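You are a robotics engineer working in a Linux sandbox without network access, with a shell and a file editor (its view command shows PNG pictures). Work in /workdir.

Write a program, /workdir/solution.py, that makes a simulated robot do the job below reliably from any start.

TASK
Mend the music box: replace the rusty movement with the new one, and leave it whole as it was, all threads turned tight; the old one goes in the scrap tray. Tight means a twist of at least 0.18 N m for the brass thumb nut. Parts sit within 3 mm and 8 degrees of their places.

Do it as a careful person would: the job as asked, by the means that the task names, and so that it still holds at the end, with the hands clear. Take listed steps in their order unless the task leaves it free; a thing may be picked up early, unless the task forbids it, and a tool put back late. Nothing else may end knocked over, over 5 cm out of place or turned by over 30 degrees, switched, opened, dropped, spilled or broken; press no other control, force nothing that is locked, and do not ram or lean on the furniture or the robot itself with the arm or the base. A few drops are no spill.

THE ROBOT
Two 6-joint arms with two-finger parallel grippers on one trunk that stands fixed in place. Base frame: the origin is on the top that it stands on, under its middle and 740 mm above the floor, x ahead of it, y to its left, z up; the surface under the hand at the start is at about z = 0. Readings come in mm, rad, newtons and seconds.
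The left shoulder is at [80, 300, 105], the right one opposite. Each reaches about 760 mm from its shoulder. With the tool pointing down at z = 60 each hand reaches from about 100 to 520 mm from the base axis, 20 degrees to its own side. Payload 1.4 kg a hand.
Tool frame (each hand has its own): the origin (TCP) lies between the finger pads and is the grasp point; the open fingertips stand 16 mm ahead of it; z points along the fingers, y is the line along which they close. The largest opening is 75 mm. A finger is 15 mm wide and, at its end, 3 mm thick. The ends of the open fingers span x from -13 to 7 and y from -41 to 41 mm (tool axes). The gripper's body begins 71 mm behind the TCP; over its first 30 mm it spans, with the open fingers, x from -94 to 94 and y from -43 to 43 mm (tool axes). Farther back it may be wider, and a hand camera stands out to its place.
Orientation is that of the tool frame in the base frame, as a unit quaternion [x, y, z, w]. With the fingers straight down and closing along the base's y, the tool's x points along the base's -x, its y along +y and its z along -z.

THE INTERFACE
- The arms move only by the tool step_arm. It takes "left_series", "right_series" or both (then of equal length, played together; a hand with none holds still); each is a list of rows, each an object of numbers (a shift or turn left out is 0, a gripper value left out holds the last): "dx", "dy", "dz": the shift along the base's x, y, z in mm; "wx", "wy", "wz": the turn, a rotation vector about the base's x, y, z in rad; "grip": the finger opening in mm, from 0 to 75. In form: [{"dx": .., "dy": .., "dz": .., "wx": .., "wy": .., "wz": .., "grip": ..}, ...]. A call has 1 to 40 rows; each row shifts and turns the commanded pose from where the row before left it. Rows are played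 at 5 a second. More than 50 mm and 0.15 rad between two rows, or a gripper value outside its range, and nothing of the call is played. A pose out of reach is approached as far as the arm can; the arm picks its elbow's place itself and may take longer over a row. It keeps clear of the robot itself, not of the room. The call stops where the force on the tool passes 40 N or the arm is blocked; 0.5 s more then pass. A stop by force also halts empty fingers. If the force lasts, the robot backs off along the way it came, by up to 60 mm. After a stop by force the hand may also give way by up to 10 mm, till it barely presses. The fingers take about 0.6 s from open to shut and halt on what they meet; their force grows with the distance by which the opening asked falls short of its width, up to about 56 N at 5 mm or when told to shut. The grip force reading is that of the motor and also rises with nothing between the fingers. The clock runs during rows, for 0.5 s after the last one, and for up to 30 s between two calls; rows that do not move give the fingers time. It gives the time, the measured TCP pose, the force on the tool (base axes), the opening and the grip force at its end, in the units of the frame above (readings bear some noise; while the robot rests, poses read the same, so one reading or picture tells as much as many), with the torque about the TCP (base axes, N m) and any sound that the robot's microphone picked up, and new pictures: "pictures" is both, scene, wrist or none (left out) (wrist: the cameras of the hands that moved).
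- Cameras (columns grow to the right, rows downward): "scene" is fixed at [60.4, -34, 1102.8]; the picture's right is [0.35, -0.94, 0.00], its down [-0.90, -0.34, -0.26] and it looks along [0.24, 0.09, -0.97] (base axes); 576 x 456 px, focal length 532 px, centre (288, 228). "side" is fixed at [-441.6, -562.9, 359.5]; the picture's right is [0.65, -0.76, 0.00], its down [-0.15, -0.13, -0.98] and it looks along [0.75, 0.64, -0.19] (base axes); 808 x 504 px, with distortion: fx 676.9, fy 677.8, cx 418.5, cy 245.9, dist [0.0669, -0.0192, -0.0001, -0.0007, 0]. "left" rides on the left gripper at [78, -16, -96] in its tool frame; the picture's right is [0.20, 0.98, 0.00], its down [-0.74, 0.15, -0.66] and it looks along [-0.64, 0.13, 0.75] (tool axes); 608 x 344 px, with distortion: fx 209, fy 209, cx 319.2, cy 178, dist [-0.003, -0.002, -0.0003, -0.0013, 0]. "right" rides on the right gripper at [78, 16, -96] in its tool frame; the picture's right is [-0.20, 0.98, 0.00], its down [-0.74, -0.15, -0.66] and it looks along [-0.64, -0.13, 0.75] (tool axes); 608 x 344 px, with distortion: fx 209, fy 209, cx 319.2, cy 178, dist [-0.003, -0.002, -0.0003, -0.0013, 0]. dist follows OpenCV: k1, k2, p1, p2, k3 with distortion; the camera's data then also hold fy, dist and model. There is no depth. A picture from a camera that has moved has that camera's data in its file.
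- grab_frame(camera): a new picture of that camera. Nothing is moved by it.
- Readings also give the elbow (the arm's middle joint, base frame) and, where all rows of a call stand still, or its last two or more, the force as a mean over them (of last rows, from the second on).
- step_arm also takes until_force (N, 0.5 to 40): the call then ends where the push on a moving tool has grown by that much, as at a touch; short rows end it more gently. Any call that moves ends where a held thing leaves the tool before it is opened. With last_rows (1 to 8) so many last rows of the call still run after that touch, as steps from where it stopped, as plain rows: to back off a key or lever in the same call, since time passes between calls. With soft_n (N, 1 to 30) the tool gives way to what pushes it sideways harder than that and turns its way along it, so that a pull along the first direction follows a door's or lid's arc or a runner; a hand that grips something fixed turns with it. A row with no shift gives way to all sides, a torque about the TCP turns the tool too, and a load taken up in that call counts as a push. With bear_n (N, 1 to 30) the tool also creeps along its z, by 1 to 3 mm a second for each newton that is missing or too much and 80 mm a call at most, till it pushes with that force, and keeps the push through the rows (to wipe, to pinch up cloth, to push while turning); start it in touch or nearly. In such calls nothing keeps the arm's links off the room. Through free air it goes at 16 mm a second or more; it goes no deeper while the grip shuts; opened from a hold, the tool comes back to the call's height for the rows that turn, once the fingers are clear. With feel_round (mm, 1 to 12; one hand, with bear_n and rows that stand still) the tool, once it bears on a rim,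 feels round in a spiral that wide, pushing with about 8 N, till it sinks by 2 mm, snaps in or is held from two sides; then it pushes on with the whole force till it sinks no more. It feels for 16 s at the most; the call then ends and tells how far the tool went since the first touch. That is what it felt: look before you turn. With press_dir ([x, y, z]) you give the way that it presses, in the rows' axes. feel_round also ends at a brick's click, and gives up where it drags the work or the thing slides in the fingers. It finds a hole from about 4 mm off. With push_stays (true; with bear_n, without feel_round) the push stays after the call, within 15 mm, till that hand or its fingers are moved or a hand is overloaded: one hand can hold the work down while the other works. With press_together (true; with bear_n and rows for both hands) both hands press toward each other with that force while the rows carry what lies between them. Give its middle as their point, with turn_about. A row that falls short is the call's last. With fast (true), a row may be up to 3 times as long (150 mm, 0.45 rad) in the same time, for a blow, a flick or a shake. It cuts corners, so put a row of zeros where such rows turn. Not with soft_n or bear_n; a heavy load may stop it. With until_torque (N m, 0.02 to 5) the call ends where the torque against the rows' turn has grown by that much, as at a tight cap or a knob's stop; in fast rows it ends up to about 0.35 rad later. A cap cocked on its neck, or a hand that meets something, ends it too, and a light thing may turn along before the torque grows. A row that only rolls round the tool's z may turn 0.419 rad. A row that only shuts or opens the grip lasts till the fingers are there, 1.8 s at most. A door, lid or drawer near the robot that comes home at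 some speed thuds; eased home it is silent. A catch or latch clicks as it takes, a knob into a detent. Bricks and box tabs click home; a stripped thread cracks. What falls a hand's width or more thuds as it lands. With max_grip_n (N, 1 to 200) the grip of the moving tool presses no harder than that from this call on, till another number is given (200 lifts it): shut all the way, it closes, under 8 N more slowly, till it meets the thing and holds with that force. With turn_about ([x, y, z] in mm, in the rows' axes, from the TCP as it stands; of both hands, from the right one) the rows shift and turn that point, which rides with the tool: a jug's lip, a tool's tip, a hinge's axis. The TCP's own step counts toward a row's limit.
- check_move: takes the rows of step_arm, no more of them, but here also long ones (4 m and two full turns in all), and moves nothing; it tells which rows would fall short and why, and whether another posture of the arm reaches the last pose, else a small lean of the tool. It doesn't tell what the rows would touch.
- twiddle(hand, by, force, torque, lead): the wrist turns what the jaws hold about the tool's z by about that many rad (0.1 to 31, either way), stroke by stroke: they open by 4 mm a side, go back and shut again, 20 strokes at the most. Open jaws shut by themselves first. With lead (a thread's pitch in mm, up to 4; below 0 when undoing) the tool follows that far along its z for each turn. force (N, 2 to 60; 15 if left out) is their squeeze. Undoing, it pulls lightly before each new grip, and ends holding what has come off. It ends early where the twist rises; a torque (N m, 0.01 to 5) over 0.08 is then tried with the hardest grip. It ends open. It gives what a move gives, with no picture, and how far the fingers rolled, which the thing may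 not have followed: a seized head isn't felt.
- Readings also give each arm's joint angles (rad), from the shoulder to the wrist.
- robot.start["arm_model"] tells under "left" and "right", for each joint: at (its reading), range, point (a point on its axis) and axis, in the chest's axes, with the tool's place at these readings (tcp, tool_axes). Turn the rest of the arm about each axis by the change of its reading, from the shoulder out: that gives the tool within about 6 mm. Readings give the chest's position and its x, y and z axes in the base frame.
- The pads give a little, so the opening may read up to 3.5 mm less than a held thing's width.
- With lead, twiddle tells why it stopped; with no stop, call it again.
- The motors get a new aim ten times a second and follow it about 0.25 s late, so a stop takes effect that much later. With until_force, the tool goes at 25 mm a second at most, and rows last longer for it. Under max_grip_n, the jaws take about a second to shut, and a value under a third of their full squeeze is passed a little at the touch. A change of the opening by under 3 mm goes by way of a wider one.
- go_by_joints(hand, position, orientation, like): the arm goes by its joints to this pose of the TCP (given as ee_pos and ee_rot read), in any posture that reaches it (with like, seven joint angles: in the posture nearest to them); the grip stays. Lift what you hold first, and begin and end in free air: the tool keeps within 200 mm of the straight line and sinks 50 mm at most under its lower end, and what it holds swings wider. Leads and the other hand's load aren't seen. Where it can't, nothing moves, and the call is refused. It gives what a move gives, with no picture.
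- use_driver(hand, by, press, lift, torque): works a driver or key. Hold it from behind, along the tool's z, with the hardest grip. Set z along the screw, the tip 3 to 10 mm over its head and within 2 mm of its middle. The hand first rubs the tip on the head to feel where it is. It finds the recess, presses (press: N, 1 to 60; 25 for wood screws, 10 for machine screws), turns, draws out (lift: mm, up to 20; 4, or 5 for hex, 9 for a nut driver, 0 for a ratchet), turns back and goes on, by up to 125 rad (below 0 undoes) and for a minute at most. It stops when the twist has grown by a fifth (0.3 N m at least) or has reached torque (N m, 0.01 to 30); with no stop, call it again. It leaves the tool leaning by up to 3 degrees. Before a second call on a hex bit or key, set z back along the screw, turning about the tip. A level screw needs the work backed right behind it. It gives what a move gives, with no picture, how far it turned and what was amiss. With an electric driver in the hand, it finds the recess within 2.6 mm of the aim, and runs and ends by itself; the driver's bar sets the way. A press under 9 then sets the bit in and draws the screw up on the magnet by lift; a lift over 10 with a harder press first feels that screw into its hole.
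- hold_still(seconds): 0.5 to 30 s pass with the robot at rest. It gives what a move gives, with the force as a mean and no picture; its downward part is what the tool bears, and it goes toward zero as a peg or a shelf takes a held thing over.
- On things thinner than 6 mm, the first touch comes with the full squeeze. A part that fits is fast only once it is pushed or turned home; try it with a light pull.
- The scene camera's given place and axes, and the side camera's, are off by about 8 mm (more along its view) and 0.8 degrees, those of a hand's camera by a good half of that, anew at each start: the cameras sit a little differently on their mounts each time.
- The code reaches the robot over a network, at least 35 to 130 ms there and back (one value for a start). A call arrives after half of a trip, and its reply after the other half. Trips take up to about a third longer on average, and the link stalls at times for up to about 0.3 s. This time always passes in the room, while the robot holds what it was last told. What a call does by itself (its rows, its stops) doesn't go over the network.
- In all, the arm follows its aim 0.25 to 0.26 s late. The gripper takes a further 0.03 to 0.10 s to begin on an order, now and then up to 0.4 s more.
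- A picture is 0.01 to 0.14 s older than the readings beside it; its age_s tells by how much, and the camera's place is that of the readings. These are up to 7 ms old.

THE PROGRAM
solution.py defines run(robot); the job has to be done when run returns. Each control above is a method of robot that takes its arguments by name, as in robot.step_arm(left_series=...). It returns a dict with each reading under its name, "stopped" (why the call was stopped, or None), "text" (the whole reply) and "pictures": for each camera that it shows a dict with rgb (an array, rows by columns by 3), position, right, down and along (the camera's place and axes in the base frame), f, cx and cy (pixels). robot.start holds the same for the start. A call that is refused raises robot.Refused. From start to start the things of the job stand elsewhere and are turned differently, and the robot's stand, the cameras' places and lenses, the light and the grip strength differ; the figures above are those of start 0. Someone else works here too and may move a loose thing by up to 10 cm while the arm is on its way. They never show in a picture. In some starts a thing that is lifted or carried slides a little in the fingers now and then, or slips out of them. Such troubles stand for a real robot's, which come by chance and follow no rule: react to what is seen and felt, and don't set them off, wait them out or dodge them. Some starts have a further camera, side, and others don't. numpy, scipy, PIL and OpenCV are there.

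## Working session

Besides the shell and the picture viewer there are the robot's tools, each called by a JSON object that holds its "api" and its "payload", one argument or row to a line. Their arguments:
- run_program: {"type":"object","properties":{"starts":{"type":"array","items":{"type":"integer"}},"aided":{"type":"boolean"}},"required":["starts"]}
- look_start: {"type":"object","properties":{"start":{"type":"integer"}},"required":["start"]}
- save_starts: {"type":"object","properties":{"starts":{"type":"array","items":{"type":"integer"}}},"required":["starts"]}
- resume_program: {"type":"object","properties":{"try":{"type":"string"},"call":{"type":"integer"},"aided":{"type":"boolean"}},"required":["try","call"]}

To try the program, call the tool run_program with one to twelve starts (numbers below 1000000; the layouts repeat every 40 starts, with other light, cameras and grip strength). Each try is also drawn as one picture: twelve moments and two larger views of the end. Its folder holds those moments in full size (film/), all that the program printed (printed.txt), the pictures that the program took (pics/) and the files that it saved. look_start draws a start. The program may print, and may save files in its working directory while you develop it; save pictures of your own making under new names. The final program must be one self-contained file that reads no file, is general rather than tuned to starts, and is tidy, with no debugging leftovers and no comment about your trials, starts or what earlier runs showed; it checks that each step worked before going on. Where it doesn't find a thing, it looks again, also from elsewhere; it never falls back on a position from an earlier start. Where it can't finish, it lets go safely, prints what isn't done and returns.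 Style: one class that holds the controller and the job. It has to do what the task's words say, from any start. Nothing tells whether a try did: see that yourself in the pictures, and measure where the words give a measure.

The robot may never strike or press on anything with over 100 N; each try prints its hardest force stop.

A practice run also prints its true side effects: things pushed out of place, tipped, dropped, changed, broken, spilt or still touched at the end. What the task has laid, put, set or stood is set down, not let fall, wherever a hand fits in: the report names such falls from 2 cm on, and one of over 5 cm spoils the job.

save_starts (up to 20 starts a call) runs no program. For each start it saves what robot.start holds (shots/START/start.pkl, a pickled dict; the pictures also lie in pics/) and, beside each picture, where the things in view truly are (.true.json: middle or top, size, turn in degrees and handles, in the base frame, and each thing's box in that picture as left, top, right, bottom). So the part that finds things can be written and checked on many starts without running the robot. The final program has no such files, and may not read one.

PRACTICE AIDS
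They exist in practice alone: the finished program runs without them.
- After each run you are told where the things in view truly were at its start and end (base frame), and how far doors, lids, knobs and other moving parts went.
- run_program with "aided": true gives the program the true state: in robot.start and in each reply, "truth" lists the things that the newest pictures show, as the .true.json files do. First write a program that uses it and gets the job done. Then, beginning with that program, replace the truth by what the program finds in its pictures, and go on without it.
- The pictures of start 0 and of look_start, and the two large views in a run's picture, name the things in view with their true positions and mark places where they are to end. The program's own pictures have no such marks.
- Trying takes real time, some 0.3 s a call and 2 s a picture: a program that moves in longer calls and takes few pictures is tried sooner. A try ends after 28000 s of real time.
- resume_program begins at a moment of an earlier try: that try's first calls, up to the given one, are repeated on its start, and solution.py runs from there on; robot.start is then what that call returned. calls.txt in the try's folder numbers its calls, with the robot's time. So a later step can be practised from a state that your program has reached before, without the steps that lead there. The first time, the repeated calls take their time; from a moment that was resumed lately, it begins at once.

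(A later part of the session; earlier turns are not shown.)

```bash
cd /workdir; ls runs/003_start1 runs/003_start1/*/ | head -70; grep -v "joints allow a turn" runs/003_start1/printed.txt | cut -c1-200 | head -60; head -c 1200 runs/003_start1/calls.txt
```

```text
runs/003_start1:
calls.txt
film
film.png
log.pkl
pics
printed.txt
solution.py

runs/003_start1/film/:
00_0s.png
01_5s.png
02_11s.png
03_16s.png
04_22s.png
05_28s.png
06_28s.png
07_34s.png
08_39s.png
09_45s.png
10_47s.png
11_47s.png

runs/003_start1/pics/:
000_left.json
000_left.png
000_right.json
000_right.png
000_scene.json
000_scene.png
000_side.json
000_side.png
002_left.json
002_left.png
040_left.json
040_left.png
041_left.json
041_left.png
042_left.json
042_left.png
043_left.json
043_left.png
046_left.json
046_left.png
048_left.json
048_left.png
049_left.json
049_left.png
050_left.json
050_left.png
052_left.json
052_left.png
052_scene.json
052_scene.png
dict_keys(['stopped', 'text', 't', 'left_ee_pos', 'left_ee_rot', 'left_ft_force', 'left_wrist_torque', 'left_grip_width', 'left_grip_force', 'left_joint angles', 'left_elbow', 'right_ee_pos', 'right_e
[{'name': 'new movement', 'centre': [396.0, 172.0, 37.0], 'size': [52.0, 44.0, 74.0], 'yaw': 34.0, 'tilt': 0, 'foot_top_z': [0.0, 74.0]}, {'name': 'pale wooden cover', 'centre': [290.0, 130.0, 58.0], 
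1 go t 1.2 cmd [356.4 296.  205.1] pos [376.2 296.2 154.2] dR [-0.    0.69 -0.12] F [-0.2, -0.5, -1.2] T [-0.02, -0.06, 0.01] g 75.0 0.1 stop None
2 go t 3.4 cmd [290. 130. 210.] pos [308.  130.7 161.5] dR [0.   0.57 0.  ] F [-3.2, 2.0, -3.5] T [-0.06, 0.03, -0.06] g 75.0 0.0 stop None
t: 3.4
left_ee_pos: [308.0, 130.7, 161.5]
left_ee_rot: [0.0, 1.0, 0.0, -0.005]
left_ft_force: [-3.2, 2.0, -3.5]
left_wrist_torque: [-0.06, 0.03, -0.06]
left_grip_width: 75.0
left_grip_force: 0.0
left_joint angles: [0.524, 0.272, 0.0, 1.372, 1.506, 1.567, 0.524]
left_elbow: [138.9, 254.8, 358.9]
right_ee_pos: [397.3, -296.2, 120.5]
right_ee_rot: [0.001, 1.0, 0.003, -0.015]
right_ft_force: [-0.1, 0.4, 0.2]
right_wrist_torque: [0.03, -0.03, 0.0]
right_grip_width: 75.0
right_grip_force: 0.1
right_joint angles: [0.007, 0.457, 0.0, 1.285, 1.429, 1.566, 0.01]
right_elbow: [197.2, -299.2, 341.9]
chest position: [0.0, -0.1, 104.8]
chest axes: [[1.0, 0.0, 0.0], [0.0, 1.0, 0.0], [0.0, 0.0, 1.0]]
3 still t 4.2 cmd [290. 130. 210.] pos [308.1 130.7 161.6] dR [0.   0.46 0.  ] F [-1.3, 1.6, -1.4] T [-0.02, 0.01, 0.0] g 75.0 0.1 stop None
4 still t 5.0 cmd [290. 130. 210.] pos [308.1 130.6 161.6] dR [0.   0.46 0.  ] F [0.0, 1.7, -1.6] T [-0.06, 0.06, -0.03] g 75.0 0.1 stop None
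5 x+2 t 5.8 cmd [292. 130. 210.] pos [309.5 129.9 163.1] dR [-0.23  0.11  0.  ] F [-4.9, 3.3, -2.9] T [-0.04, -0.02, 0.01] g 75.0 0.1 stop None
6 x+2 t 6.6 cmd [294. 130. 210.] pos [312.1 129.8 164.5] dR [-0.34 -0.23  0.23] F [-4.0, 2.2, -2.5] T [-0.07, -0.01, 0.04] g 75.0 0.1 stop None
7 x+2 t 7.4 cmd [296. 130. 210.] pos [313.2 129.3 163.9] dR [-0.34 -0.11  0.23] F [-3.3, 0.9, -2.9] T [0.01, 0.03, 0.01] g 75.0 0.2 stop None
8 x+2 t 8.2 cmd [298. 130. 210.] pos [315.  128.7 164.8] dR [-0.46 -0.34  0.11] F [-2.4, 0.2, -1.1] T [-0.01, 0.01, 0.05] g 75.0 0.1 stop None
9 x-2 t 9.1 cmd [296. 130. 210.] pos [314.7 128.2 164.9] dR [-0.46 -0.34  0.11] F [-0.2, 0.5, 0.0] T [-0.04, 0.0, -0.03] g 75.0 0.1 stop None
10 x-2 t 9.8 cmd [294. 130. 210.] pos [314.2 128.5 164.2] dR [-0.46 -0.23  0.  ] F [2.1, -1.7, 1.3] T [-0.03, 0.01, 0.03] g 75.0 0.0 stop None
11 x-2 t 10.7 cmd [292. 130. 210.] pos [311.9 128.7 162.1] dR [-0.11  0.34  0.  ] F [3.0, -0.7, 1.4] T [-0.02, 0.07, 0.03] g 75.0 0.0 stop None
12 x-2 t 11.5 cmd [290. 130. 210.] pos [310.1 129.4 162.5] dR [-0.11  0.34 -0.11] F [3.9, -1.1, 3.3] T [-0.06, 0.07, -0.04] g 75.0 0.1 stop None
13 x-2 t 12.3 cmd [288. 130. 210.] pos [308.9 129.3 162.6] dR [-0.11  0.34  0.  ] F [3.2, -1.9, 1.1] T [-0.01, 0.04, -0.03] g 75.0 0.0 stop None
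14 x-2 t 13.1 cmd [286. 130. 210.] pos [306.1 129.5 162. ] dR [-0.11  0.34  0.  ] F [2.0, -0.9, 0.4] T [-0.03, 0.02, 0.01] g 75.0 0.0 stop None
15 y+2 t 13.9 cmd [286. 132. 210.] pos [306.1 131.2 162.5] dR [-0.11  0.34  0.11] F [3.5, -1.5, 2.7] T [-0.05, 0.05, 0.02] g 75.0 0.0 stop None
16 y+2 t 14.7 cmd [286. 134. 210.] pos [305.8 132.  162.1] dR [0.   0.34 0.23] F [3.0, -2.9, 1.2] T [-0.05, 0.0, 0.07] g 75.0 0.1 stop None
17 y+2 t 15.5 cmd [286. 136. 210.] pos [305.  132.8 162.4] dR [-0.11  0.34  0.  ] F [2.3, -2.1, 1.9] T [-0.04, 0.02, -0.01] g 75.0 0.0 stop None
18 y+2 t 16.4 cmd [286. 138. 210.] pos [305.1 134.7 162.4] dR [-0.11  0.46  0.  ] F [2.8, -3.3, 0.7] T [-0.03, 0.02, 0.07] g 75.0 0.1 stop None
19 y+2 t 17.2 cmd [286. 140. 210.] pos [304.9 136.6 162.2] dR [-0.11  0.34  0.11] F [3.2, -2.5, 1.3] T [0.01, 0.03, 0.04] g 75.0 0.1 stop None
20 y-2 t 18.0 cmd [286. 138. 210.] pos [304.6 136.3 162.2] dR [-0.11  0.34  0.  ] F [1.1, 0.2, 0.5] T [-0.02, 0.02, 0.0] g 75.0 0.1 stop None
21 y-2 t 18.9 cmd [286. 136. 210.] pos [304.2 135.6 162. ] dR [-0.11  0.34  0.  ] F [-0.6, 1.0, -0.7] T [-0.02, 0.05, 0.02] g 75.0 0.0 stop None
22 y-2 t 19.6 cmd [286. 134. 210.] pos [304.5 134.7 162.4] dR [-0.11  0.34  0.  ] F [-1.8, 1.8, -1.5] T [-0.04, 0.02, -0.01] g 75.0 0.0 stop None
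23 y-2 t 20.5 cmd [286. 132. 210.] pos [303.6 133.4 162.5] dR [-0.11  0.23  0.  ] F [-2.1, 1.9, -2.3] T [-0.02, 0.05, -0.05] g 75.0 0.0 stop None
24 y-2 t 21.3 cmd [286. 130. 210.] pos [303.9 131.3 163.4] dR [-0.34  0.    0.  ] F [-2.1, 1.8, -1.7] T [-0.02, 0.01, -0.05] g 75.0 0.1 stop None
25 z+2 t 22.1 cmd [286. 130. 212.] pos [304.4 130.8 166. ] dR [-0.46 -0.23  0.  ] F [-2.3, 3.3, -3.1] T [-0.06, -0.03, -0.04] g 75.0 0.0 stop None
26 z+2 t 22.9 cmd [286. 130. 214.] pos [304.2 131.  167.4] dR [-0.46 -0.23  0.  ] F [-2.8, 2.2, -2.0] T [-0.02, 0.0, -0.04] g 75.0 0.0 stop None
27 z+2 t 23.7 cmd [286. 130. 216.] pos [304.9 130.5 170.3] dR [-0.46 -0.34  0.  ] F [-2.4, 1.6, -3.0] T [-0.03, -0.03, 0.0] g 75.0 0.0 stop None
28 z+2 t 24.6 cmd [286. 130. 218.] pos [304.  130.9 171. ] dR [-0.46 -0.11  0.  ] F [-3.0, 2.4, -1.4] T [-0.04, -0.01, -0.02] g 75.0 0.1 stop None
29 z+2 t 25.4 cmd [286. 130. 220.] pos [304.1 131.  171.6] dR [-0.46 -0.23  0.  ] F [-3.0, 1.8, -1.9] T [-0.06, 0.0, -0.01] g 75.0 0.1 stop None
30 z-2 t 26.2 cmd [286. 130. 218.] pos [304.3 130.9 171.5] dR [-0.46 -0.23  0.  ] F [-1.0, 1.3, -0.4] T [-0.06, 0.03, -0.03] g 75.0 0.1 stop None
31 z-2 t 27.0 cmd [286. 130. 216.] pos [304.5 130.7 171.4] dR [-0.46 -0.34  0.  ] F [-2.6, 1.8, -1.9] T [-0.01, 0.01, -0.02] g 75.0 0.1 stop None
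32 z-2 t 27.8 cmd [286. 130. 214.] pos [305.4 129.9 170.7] dR [-0.46 -0.57  0.  ] F [0.8, 0.1, 2.7] T [-0.03, 0.04, -0.03] g 75.0 0.0 stop None
33 z-2 t 28.6 cmd [286. 130. 212.] pos [305.3 130.1 168.4] dR [-0.46 -0.34 -0.11] F [1.4, -1.4, 2.5] T [-0.01, 0.02, -0.02] g 75.0 0.0 stop None
34 z-2 t 29.4 cmd [286. 130. 210.] pos [305.5 130.2 165.8] dR [-0.46 -0.34 -0.11] F [0.9, -0.5, 2.6] T [0.0, 0.06, 0.03] g 75.0 0.0 stop None
35 go t 30.6 cmd [290. 130. 160.] pos [309.3 128.5 115.8] dR [-0.34 -0.34  0.11] F [2.2, -2.2, 1.5] T [-0.02, 0.07, -0.02] g 75.0 0.0 stop None
36 go t 31.7 cmd [240. 130. 160.] pos [260.3 130.2 113.1] dR [-0.11  0.34  0.  ] F [4.4, -2.3, 1.4] T [-0.06, 0.07, -0.04] g 75.0 0.1 stop None
37 go t 32.7 cmd [200. 130. 160.] pos [220.9 128.9 113.6] dR [-0.23  0.34  0.11] F [3.1, -1.6, -0.5] T [-0.03, 0.06, 0.01] g 75.0 0.2 stop None
38 go t 34.0 cmd [200. 130.  90.] pos [226.3 123.8  54. ] dR [-1.72 -2.06  0.  ] F [1.2, -1.0, 8.2] T [0.01, -0.61, -0.01] g 75.0 0.1 stop None
39 go t 35.4 cmd [200. 130. 170.] pos [218.7 130.5 119.7] dR [0.34 0.34 0.  ] F [-0.4, 2.1, -2.5] T [-0.06, -0.03, -0.03] g 75.0 0.1 stop None
1 1.2 s step_arm
2 3.4 s step_arm
3 4.2 s step_arm
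4 5.0 s step_arm
5 5.8 s step_arm
6 6.6 s step_arm
7 7.4 s step_arm
8 8.2 s step_arm
9 9.1 s step_arm
10 9.8 s step_arm
11 10.7 s step_arm
12 11.5 s step_arm
13 12.3 s step_arm
14 13.1 s step_arm
15 13.9 s step_arm
16 14.7 s step_arm
17 15.5 s step_arm
18 16.4 s step_arm
19 17.2 s step_arm
20 18.0 s step_arm
21 18.9 s step_arm
22 19.6 s step_arm
23 20.5 s step_arm
24 21.3 s step_arm
25 22.1 s step_arm
26 22.9 s step_arm
27 23.7 s step_arm
28 24.6 s step_arm
29 25.4 s step_arm
30 26.2 s step_arm
31 27.0 s step_arm
32 27.8 s step_arm
33 28.6 s step_arm
34 29.4 s step_arm
35 30.6 s step_arm
36 31.7 s step_arm
37 32.7 s step_arm
38 34.0 s step_arm
39 35.4 s step_arm
40 39.2 s step_arm
41 40.6 s step_arm
42 41.6 s step_arm
43 45.4 s step_arm
44 46.7 s step_arm
```

```bash
cd /workdir; python3 -c "
import pickle
L=pickle.load(open('runs/003_start1/log.pkl','rb'))
print(L[0][4]['text']); print(L[0][4].keys())
print(L[40][4]['text'])
print(L[42][4]['text'])
"; python3 -c "
import cv2,numpy as np
ims=[cv2.imread(f'runs/003_start1/pics/{s:03d}_left.png') for s in (2,40,41,42,43,46,48,49,50,52)]
cv2.imwrite('v/a.png',np.vstack([np.hstack(ims[r*3:r*3+3]) for r in range(3)]))
"
```

```text
t: 1.2
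left_ee_pos: [376.2, 296.2, 154.2]
left_ee_rot: [0.0, 1.0, -0.003, -0.014]
left_ft_force: [-0.2, -0.5, -1.2]
left_wrist_torque: [-0.02, -0.06, 0.01]
left_grip_width: 75.0
left_grip_force: 0.1
left_joint angles: [0.009, 0.382, 0.0, 1.257, 1.531, 1.566, 0.009]
left_elbow: [178.0, 298.8, 350.1]
left hand out of reach, approached as far as the arm can: row 3 (row 3: joint 4 at its end (1 is at the shoulder); short by 25.0 mm and 0.0 rad)
right_ee_pos: [397.3, -296.2, 120.5]
right_ee_rot: [0.001, 1.0, 0.003, -0.015]
right_ft_force: [-0.3, 0.6, 0.1]
right_wrist_torque: [0.02, 0.01, 0.02]
right_grip_width: 75.0
right_grip_force: 0.1
right_joint angles: [0.007, 0.457, 0.0, 1.285, 1.429, 1.566, 0.01]
right_elbow: [197.2, -299.2, 341.9]
left joints allow a turn about the tool's z of: [2.094, -2.094]
chest position: [0.0, -0.1, 104.8]
chest axes: [[1.0, 0.0, 0.0], [0.0, 1.0, 0.0], [0.0, 0.0, 1.0]]
dict_keys(['stopped', 'text', 't', 'left_ee_pos', 'left_ee_rot', 'left_ft_force', 'left_wrist_torque', 'left_grip_width', 'left_grip_force', 'left_joint angles', 'left_elbow', 'left hand out of reach, approached as far as the arm can', 'right_ee_pos', 'right_ee_rot', 'right_ft_force', 'right_wrist_torque', 'right_grip_width', 'right_grip_force', 'right_joint angles', 'right_elbow', "left joints allow a turn about the tool's z of", 'chest position', 'chest axes', 'truth', 'pictures'])
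t: 40.6
left_ee_pos: [309.9, 177.5, 80.0]
left_ee_rot: [0.71, 0.704, -0.022, 0.03]
left_ft_force: [0.6, -7.9, 7.5]
left_wrist_torque: [0.09, 0.11, 0.15]
left_grip_width: 40.1
left_grip_force: 0.7
left_joint angles: [0.557, 0.075, 0.0, 1.918, 1.1, 1.515, -1.019]
left_elbow: [94.0, 279.0, 368.0]
right_ee_pos: [397.3, -296.2, 120.5]
right_ee_rot: [0.001, 1.0, 0.003, -0.015]
right_ft_force: [0.4, -0.6, -0.1]
right_wrist_torque: [-0.04, 0.02, 0.04]
right_grip_width: 75.0
right_grip_force: 0.2
right_joint angles: [0.007, 0.457, 0.0, 1.283, 1.429, 1.566, 0.01]
right_elbow: [197.2, -299.2, 341.9]
left joints allow a turn about the tool's z of: [0.873, -3.316]
chest position: [0.0, -0.1, 104.8]
chest axes: [[1.0, 0.0, 0.0001], [0.0, 1.0, 0.0], [-0.0001, 0.0, 1.0]]
t: 45.4
left_ee_pos: [406.8, 169.1, 124.3]
left_ee_rot: [0.004, 1.0, -0.001, 0.003]
left_ft_force: [-7.0, 2.0, -3.0]
left_wrist_torque: [-0.01, -0.05, -0.05]
left_grip_width: 74.8
left_grip_force: 0.1
left_joint angles: [0.325, 0.564, 0.0, 1.1, 1.471, 1.571, 0.316]
left_elbow: [213.0, 248.9, 328.0]
right_ee_pos: [397.3, -296.3, 120.6]
right_ee_rot: [0.002, 1.0, 0.003, -0.015]
right_ft_force: [-0.2, -0.3, 0.2]
right_wrist_torque: [0.03, -0.02, 0.0]
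right_grip_width: 75.0
right_grip_force: 0.0
right_joint angles: [0.007, 0.457, 0.0, 1.283, 1.429, 1.566, 0.01]
right_elbow: [197.2, -299.2, 341.9]
left joints allow a turn about the tool's z of: [2.443, -1.745]
chest position: [0.0, -0.1, 104.8]
chest axes: [[1.0, 0.0, 0.0], [0.0, 1.0, 0.0], [0.0, 0.0, 1.0]]
heard: thud
```

View /workdir/v/a.png

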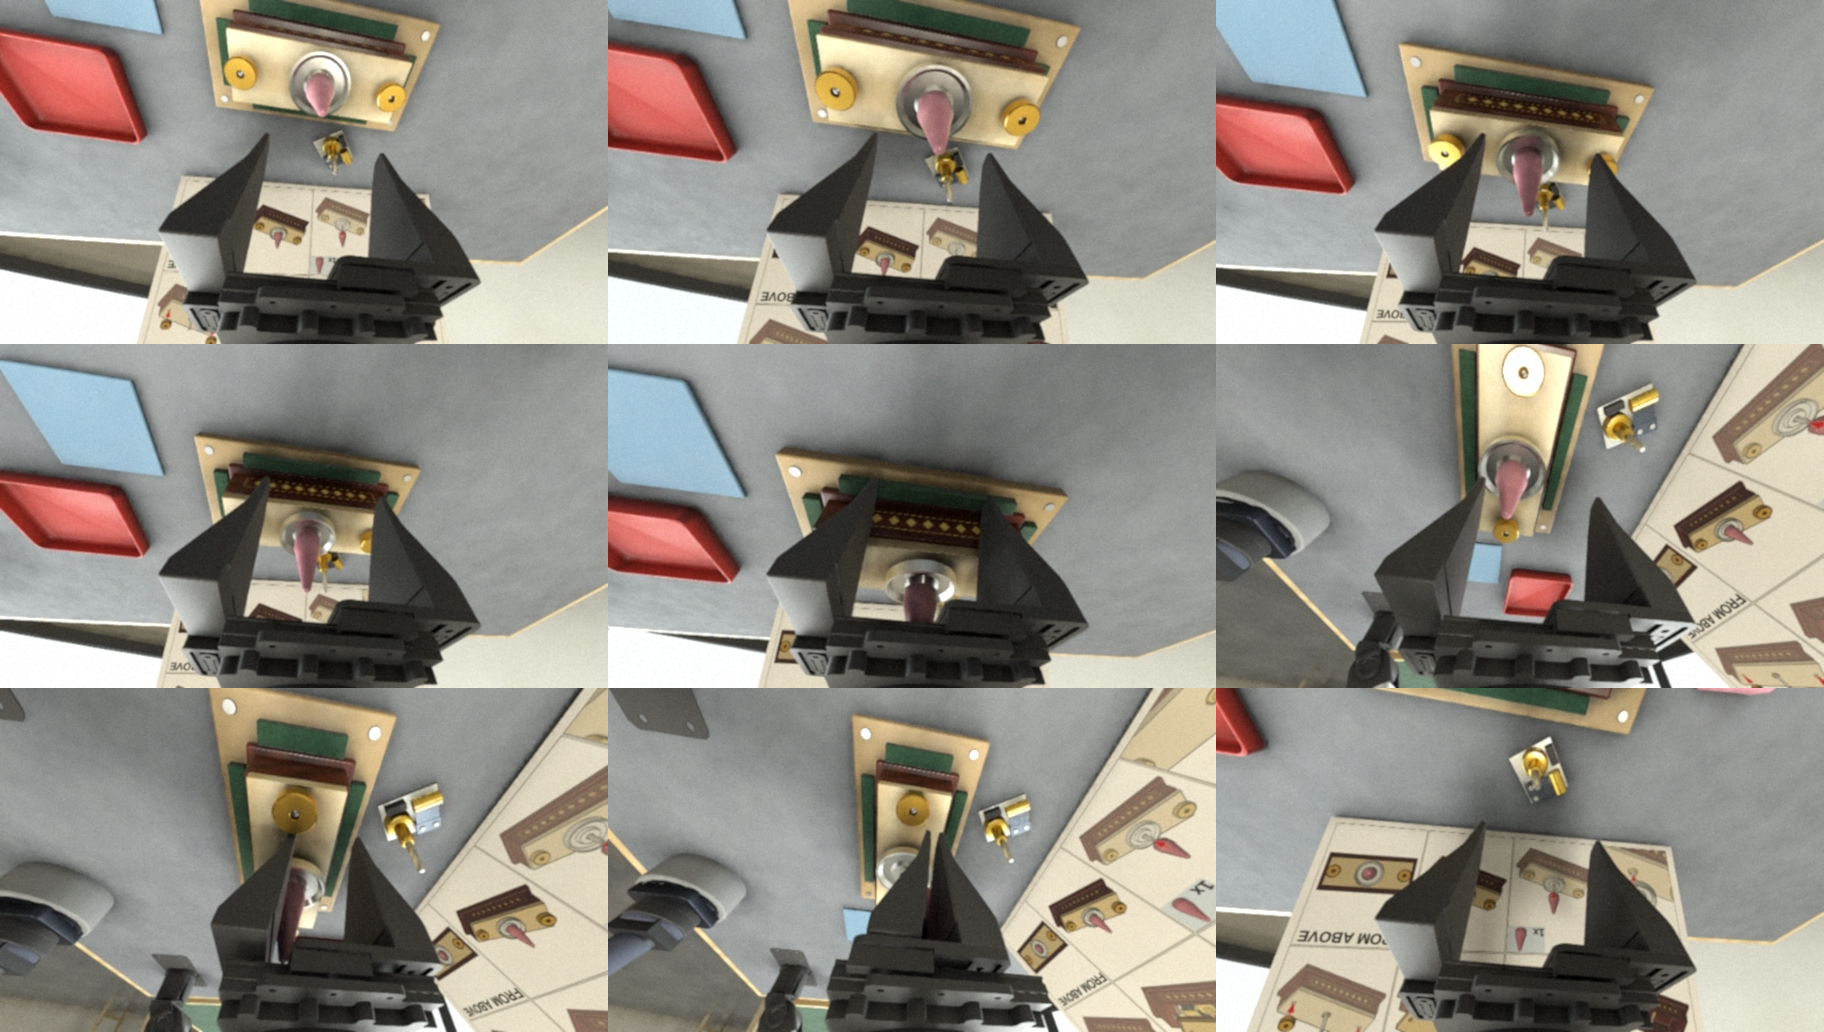

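```bash
cd /workdir; python3 -c "
import cv2,numpy as np,pickle
print(cv2.imread('runs/003_start1/film/08_39s.png').shape, cv2.imread('runs/003_start1/film.png').shape)
out=[]
for s in range(40):
    st=pickle.load(open(f'shots/{s}/start.pkl','rb')); p=st['pictures']['side']
    for h in ('left','right'):
        d=np.array(st[h+'_ee_pos'])+[0,0,60]-p['position']; z=d@p['along']; u=p['cx']+p['f']*(d@p['right'])/z; v=p['cy']+p['f']*(d@p['down'])/z
        H,W=p['rgb'].shape[:2]
        if 80<u<W-80 and 80<v<H-80: out.append((p['f']/z,s,h,u,v,np.round(d/np.linalg.norm(d),2)))
out.sort(key=lambda a:-a[0])
ims=[]
for o in out[:8]:
    print(o)
    im=cv2.imread(f'shots/{o[1]}/pics/000_side.png'); k=1.6/o[0]
    M=np.array([[k,0,200-k*o[3]],[0,k,200-k*o[4]]]); ims.append(cv2.warpAffine(im,M,(400,400),flags=cv2.INTER_CUBIC))
cv2.imwrite('v/a.png',np.vstack([np.hstack(ims[r*4:r*4+4]) for r in range(2)]))
"
```

```text
(400, 640, 3) (1000, 1280, 3)
(np.float64(1.3801636655124316), 19, 'right', np.float64(614.1046616093153), np.float64(293.0656026921286), array([ 0.03,  0.92, -0.4 ]))
(np.float64(1.261537458008545), 28, 'right', np.float64(616.2043027298522), np.float64(311.6447723166237), array([ 0.46,  0.76, -0.47]))
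(np.float64(1.2154724089109912), 18, 'right', np.float64(631.6348007186389), np.float64(318.9717945883592), array([ 0.38,  0.83, -0.41]))
(np.float64(1.1466680019897035), 7, 'right', np.float64(660.5413191963912), np.float64(294.84388392968765), array([ 0.42,  0.8 , -0.42]))
(np.float64(1.042824322600947), 29, 'right', np.float64(625.294837084466), np.float64(248.08247488355545), array([ 0.63,  0.73, -0.27]))
(np.float64(0.9926553582969704), 8, 'right', np.float64(192.68639141102858), np.float64(285.4134108816367), array([-0.87,  0.08, -0.49]))
(np.float64(0.9891203338898504), 10, 'left', np.float64(245.06013323241945), np.float64(276.1026014624631), array([ 0.4 , -0.86, -0.31]))
(np.float64(0.986323399895373), 34, 'left', np.float64(291.1375783095463), np.float64(274.95537115820184), array([ 0.42, -0.75, -0.5 ]))
```

View /workdir/v/a.png

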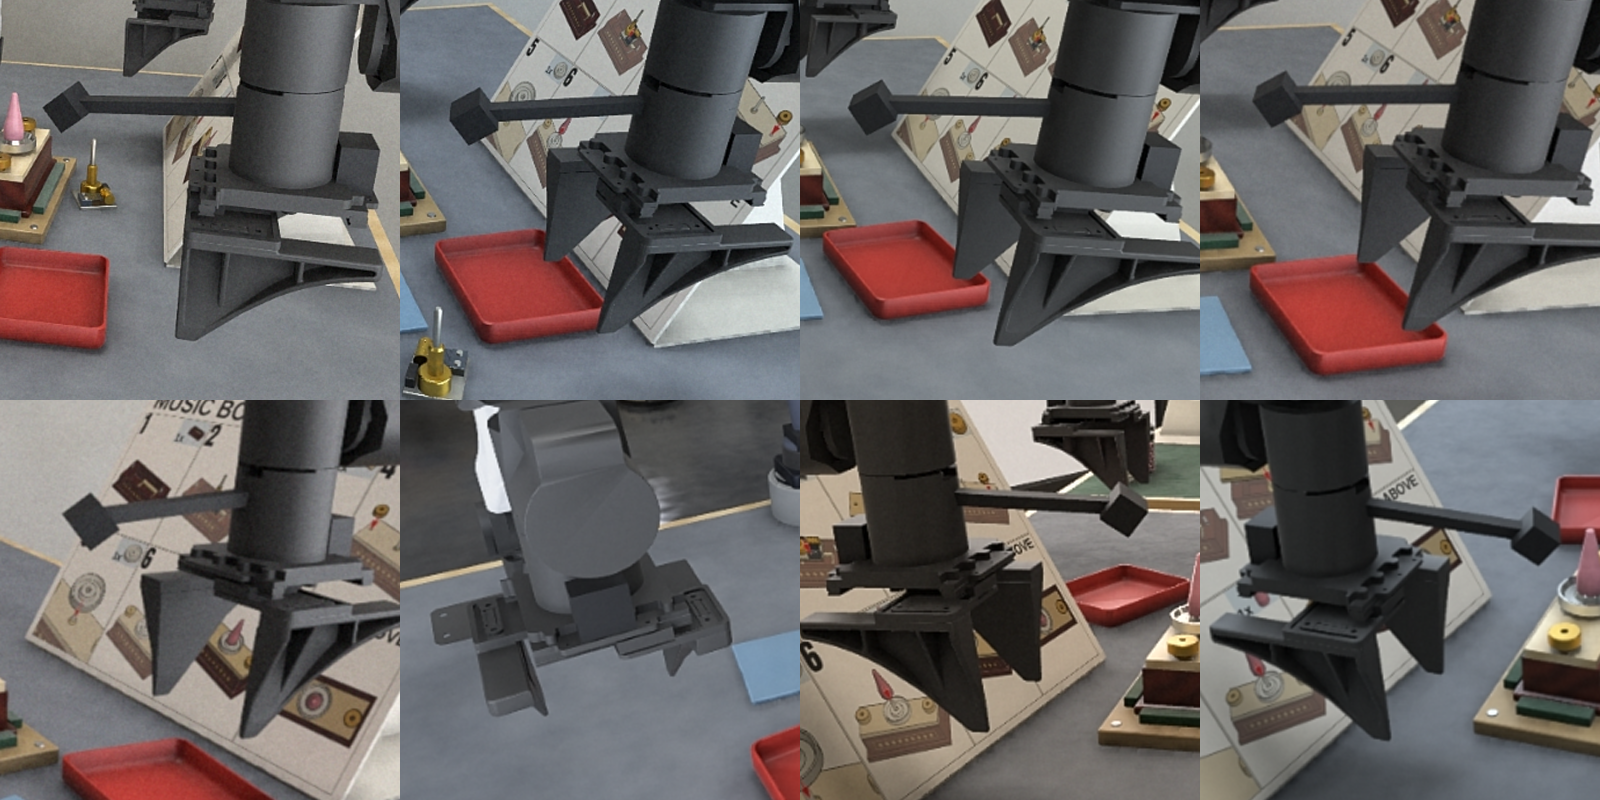

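View /workdir/runs/003_start1/film.png

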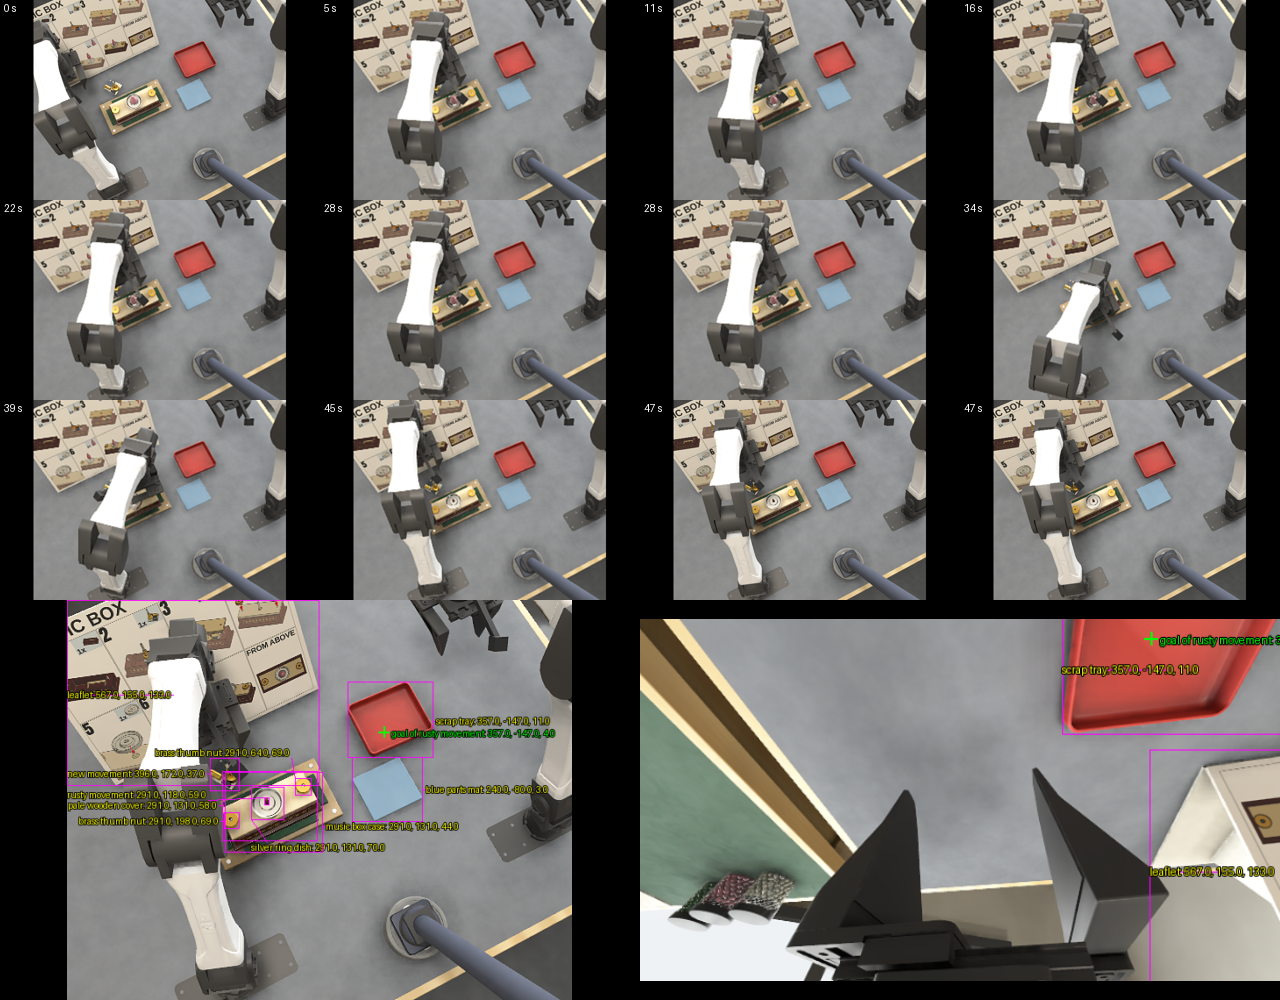

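```bash
cd /workdir; cat > dev/base.py <<'EOF'
import numpy as np, time, pickle, cv2
from scipy.spatial.transform import Rotation as Rot
np.set_printoptions(precision=2, suppress=True, linewidth=200)
DOWN = np.array([[-1.,0,0],[0,1,0],[0,0,-1]])
def rv(v): return cv2.Rodrigues(np.asarray(v,float))[0]
def rz(a): return rv([0,0,a])
def logr(R): return Rot.from_matrix(R).as_rotvec()
def down(yaw_deg,tilt=0): return rz(np.radians(yaw_deg))@rv([0,-np.radians(tilt),0])@DOWN
def T4(R,p):
    T=np.eye(4); T[:3,:3]=R; T[:3,3]=p; return T
J=[0,1,3,4,5,6]
class Kin:
    def __init__(s,st,h):
        m=st['arm_model'][h]; c=np.array(st['chest position'])
        s.q0=np.array(m['at'])[J]; s.lim=np.array(m['range'])[J]
        s.pt=np.array(m['point'])[J]+c; s.ax=np.array(m['axis'])[J]; s.ax/=np.linalg.norm(s.ax,axis=1)[:,None]
        s.T0=T4(Rot.from_matrix(np.array(m['tool_axes']).T).as_matrix(),np.array(m['tcp'])+c)
    def fk(s,q,jac=False):
        T=np.eye(4); A=[];P=[]
        for i in range(6):
            A.append(T[:3,:3]@s.ax[i]); P.append(T[:3,:3]@s.pt[i]+T[:3,3])
            R=rv(s.ax[i]*(q[i]-s.q0[i])); T=T@T4(R,s.pt[i]-R@s.pt[i])
        T=T@s.T0
        if not jac: return T
        A=np.array(A);P=np.array(P)
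        return T,np.vstack([np.cross(A,T[:3,3]-P).T,A.T])
    def ik(s,T,q=None):
        q=s.q0.copy() if q is None else q.copy()
        for it in range(60):
            F,Jm=s.fk(q,True); e=np.r_[T[:3,3]-F[:3,3],200*logr(T[:3,:3]@F[:3,:3].T)]
            if np.linalg.norm(e)<1e-3: return q
            Jm[3:]*=200; d=np.linalg.solve(Jm.T@Jm+1.0*np.eye(6),Jm.T@e); q+=d*min(1,0.4/np.abs(d).max())
        return None
    def margin(s,q): return -1 if q is None else min((q-s.lim[:,0]).min(),(s.lim[:,1]-q).min())
class X:
    def __init__(s, robot, start=None):
        s.r=robot; s.st=robot.start; s.n=0; s.log=[]
        s.k={h:Kin(start or robot.start,h) for h in ('left','right')}
        s.cp={h:s.pos(h) for h in ('left','right')}
        s.cR={h:s.rot(h) for h in ('left','right')}
        s.truth={}
        s.upd(robot.start)
    def upd(s,res):
        for t in res.get('truth',[]) or []:
            n=t['name']
            s.truth[n]=t
    def pos(s,h): return np.array(s.st[h+'_ee_pos'],float)
    def rot(s,h): return Rot.from_quat(s.st[h+'_ee_rot']).as_matrix()
    def q(s,h): return np.array(s.st[h+'_joint angles'])[J]
    def rec(s,res,h,tag=''):
        s.n+=1; s.upd(res)
        if h+'_ee_pos' in res: s.st=res
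        s.log.append((tag,h,s.cp[h].copy(),s.cR[h].copy(),res))
        st=s.st
        print(s.n,tag,'t',st['t'],'cmd',s.cp[h],'pos',s.pos(h),'dR',np.degrees(logr(s.rot(h)@s.cR[h].T)),'F',st[h+'_ft_force'],'T',st[h+'_wrist_torque'],'g',st[h+'_grip_width'],st[h+'_grip_force'],'stop',res.get('stopped'))
        extra=[l for l in res['text'].split('\n') if not l.startswith(('left_','right_','t:','chest')) and 'joints allow' not in l]
        if extra: print('    ',extra)
        if res.get('stopped') or 'out of reach' in res['text']: s.sync(h)
        return res
    def sync(s,h): s.cp[h]=s.pos(h); s.cR[h]=s.rot(h)
    def ok(s,h,p,R,m=0.04):
        q=s.k[h].ik(T4(R,p),s.q(h)); return s.k[h].margin(q)>m
    def go(s,h,p=None,R=None,grip=None,step=25,astep=0.1,pics=None,tail=0,tag='go',**kw):
        p=s.cp[h] if p is None else np.array(p,float); R=s.cR[h] if R is None else R
        d=p-s.cp[h]; w=logr(R@s.cR[h].T)
        n=int(max(1,np.ceil(np.linalg.norm(d)/step),np.ceil(np.linalg.norm(w)/astep)))
        n=min(n,40-tail)
        row=dict(zip(('dx','dy','dz','wx','wy','wz'),map(float,np.r_[d,w]/n)))
        if grip is not None: row['grip']=float(grip)
        rows=[dict(row) for _ in range(n)]+[{'dx':0.}]*tail
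        if pics: kw['pictures']=pics
        res=s.r.step_arm(**{h+'_series':rows},**kw)
        s.cp[h]=p.copy(); s.cR[h]=R.copy()
        return s.rec(res,h,tag)
    def grab(s,cam,h,tag='grab'):
        res=s.r.grab_frame(camera=cam); s.upd(res)
        s.log.append((tag,h,s.cp[h].copy(),s.cR[h].copy(),dict(s.st,pictures=res['pictures'])))
        return res
    def save(s): pickle.dump(s.log,open('log.pkl','wb'))
EOF
cat dev/base.py - > solution.py <<'EOF'
def run(robot):
    x=X(robot)
    B=np.array(x.truth['music box case']['centre']); B[2]=0
    t0=time.time()
    rng=np.random.default_rng(1)
    try:
      for h,sg in (('left',1),('right',-1)):
        base=np.array([60,300.*sg,0]); home=x.pos(h)
        def az(p): return np.degrees(np.arctan2(p[1]-base[1],p[0]-base[0]))
        x.go(h,[260,300*sg,150],down(0),pics='wrist',tag='fing',tail=2)
        for g in (50,25,0,75): x.go(h,grip=g,pics='wrist',tag='fing',tail=5)
        if np.linalg.norm(B-base)<450:
            n=0
            for tr in range(300):
                p=B+[rng.uniform(-90,50),rng.uniform(-110,110),rng.uniform(168,200)]
                R=rz(np.radians(az(p)))@rv([0,-np.radians(rng.uniform(-5,20)),0])@rv([np.radians(rng.uniform(-10,10)),0,0])@down(rng.uniform(-75,75))
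                cam=p+R@[78,-16*sg,-96]; d=R.T@(B+[0,0,30]-cam); d/=np.linalg.norm(d)
                if d@[-0.64,0.13*sg,0.75]<0.85 or d[0]<-0.62: continue
                w=logr(R@x.cR[h].T)
                if not all(x.ok(h,x.cp[h]+(p-x.cp[h])*f,rv(w*f)@x.cR[h]) for f in (1,0.75,0.5,0.25)): continue
                if n==0: x.go(h,[x.cp[h][0]-40,x.cp[h][1],175],down(0,8))
                x.go(h,p,R,pics='wrist',tag='view',tail=2); n+=1
                if n>=12: break
        x.go(h,[220,300*sg,180],down(0,10))
      h='right'
      for yaw in (0,45,90,-45,-90):
        x.go(h,[330,-330,110],down(yaw),tail=2); x.grab('side',h,'side')
    finally:
      print(time.time()-t0)
      x.save()
EOF
```

```text
(no output)
```

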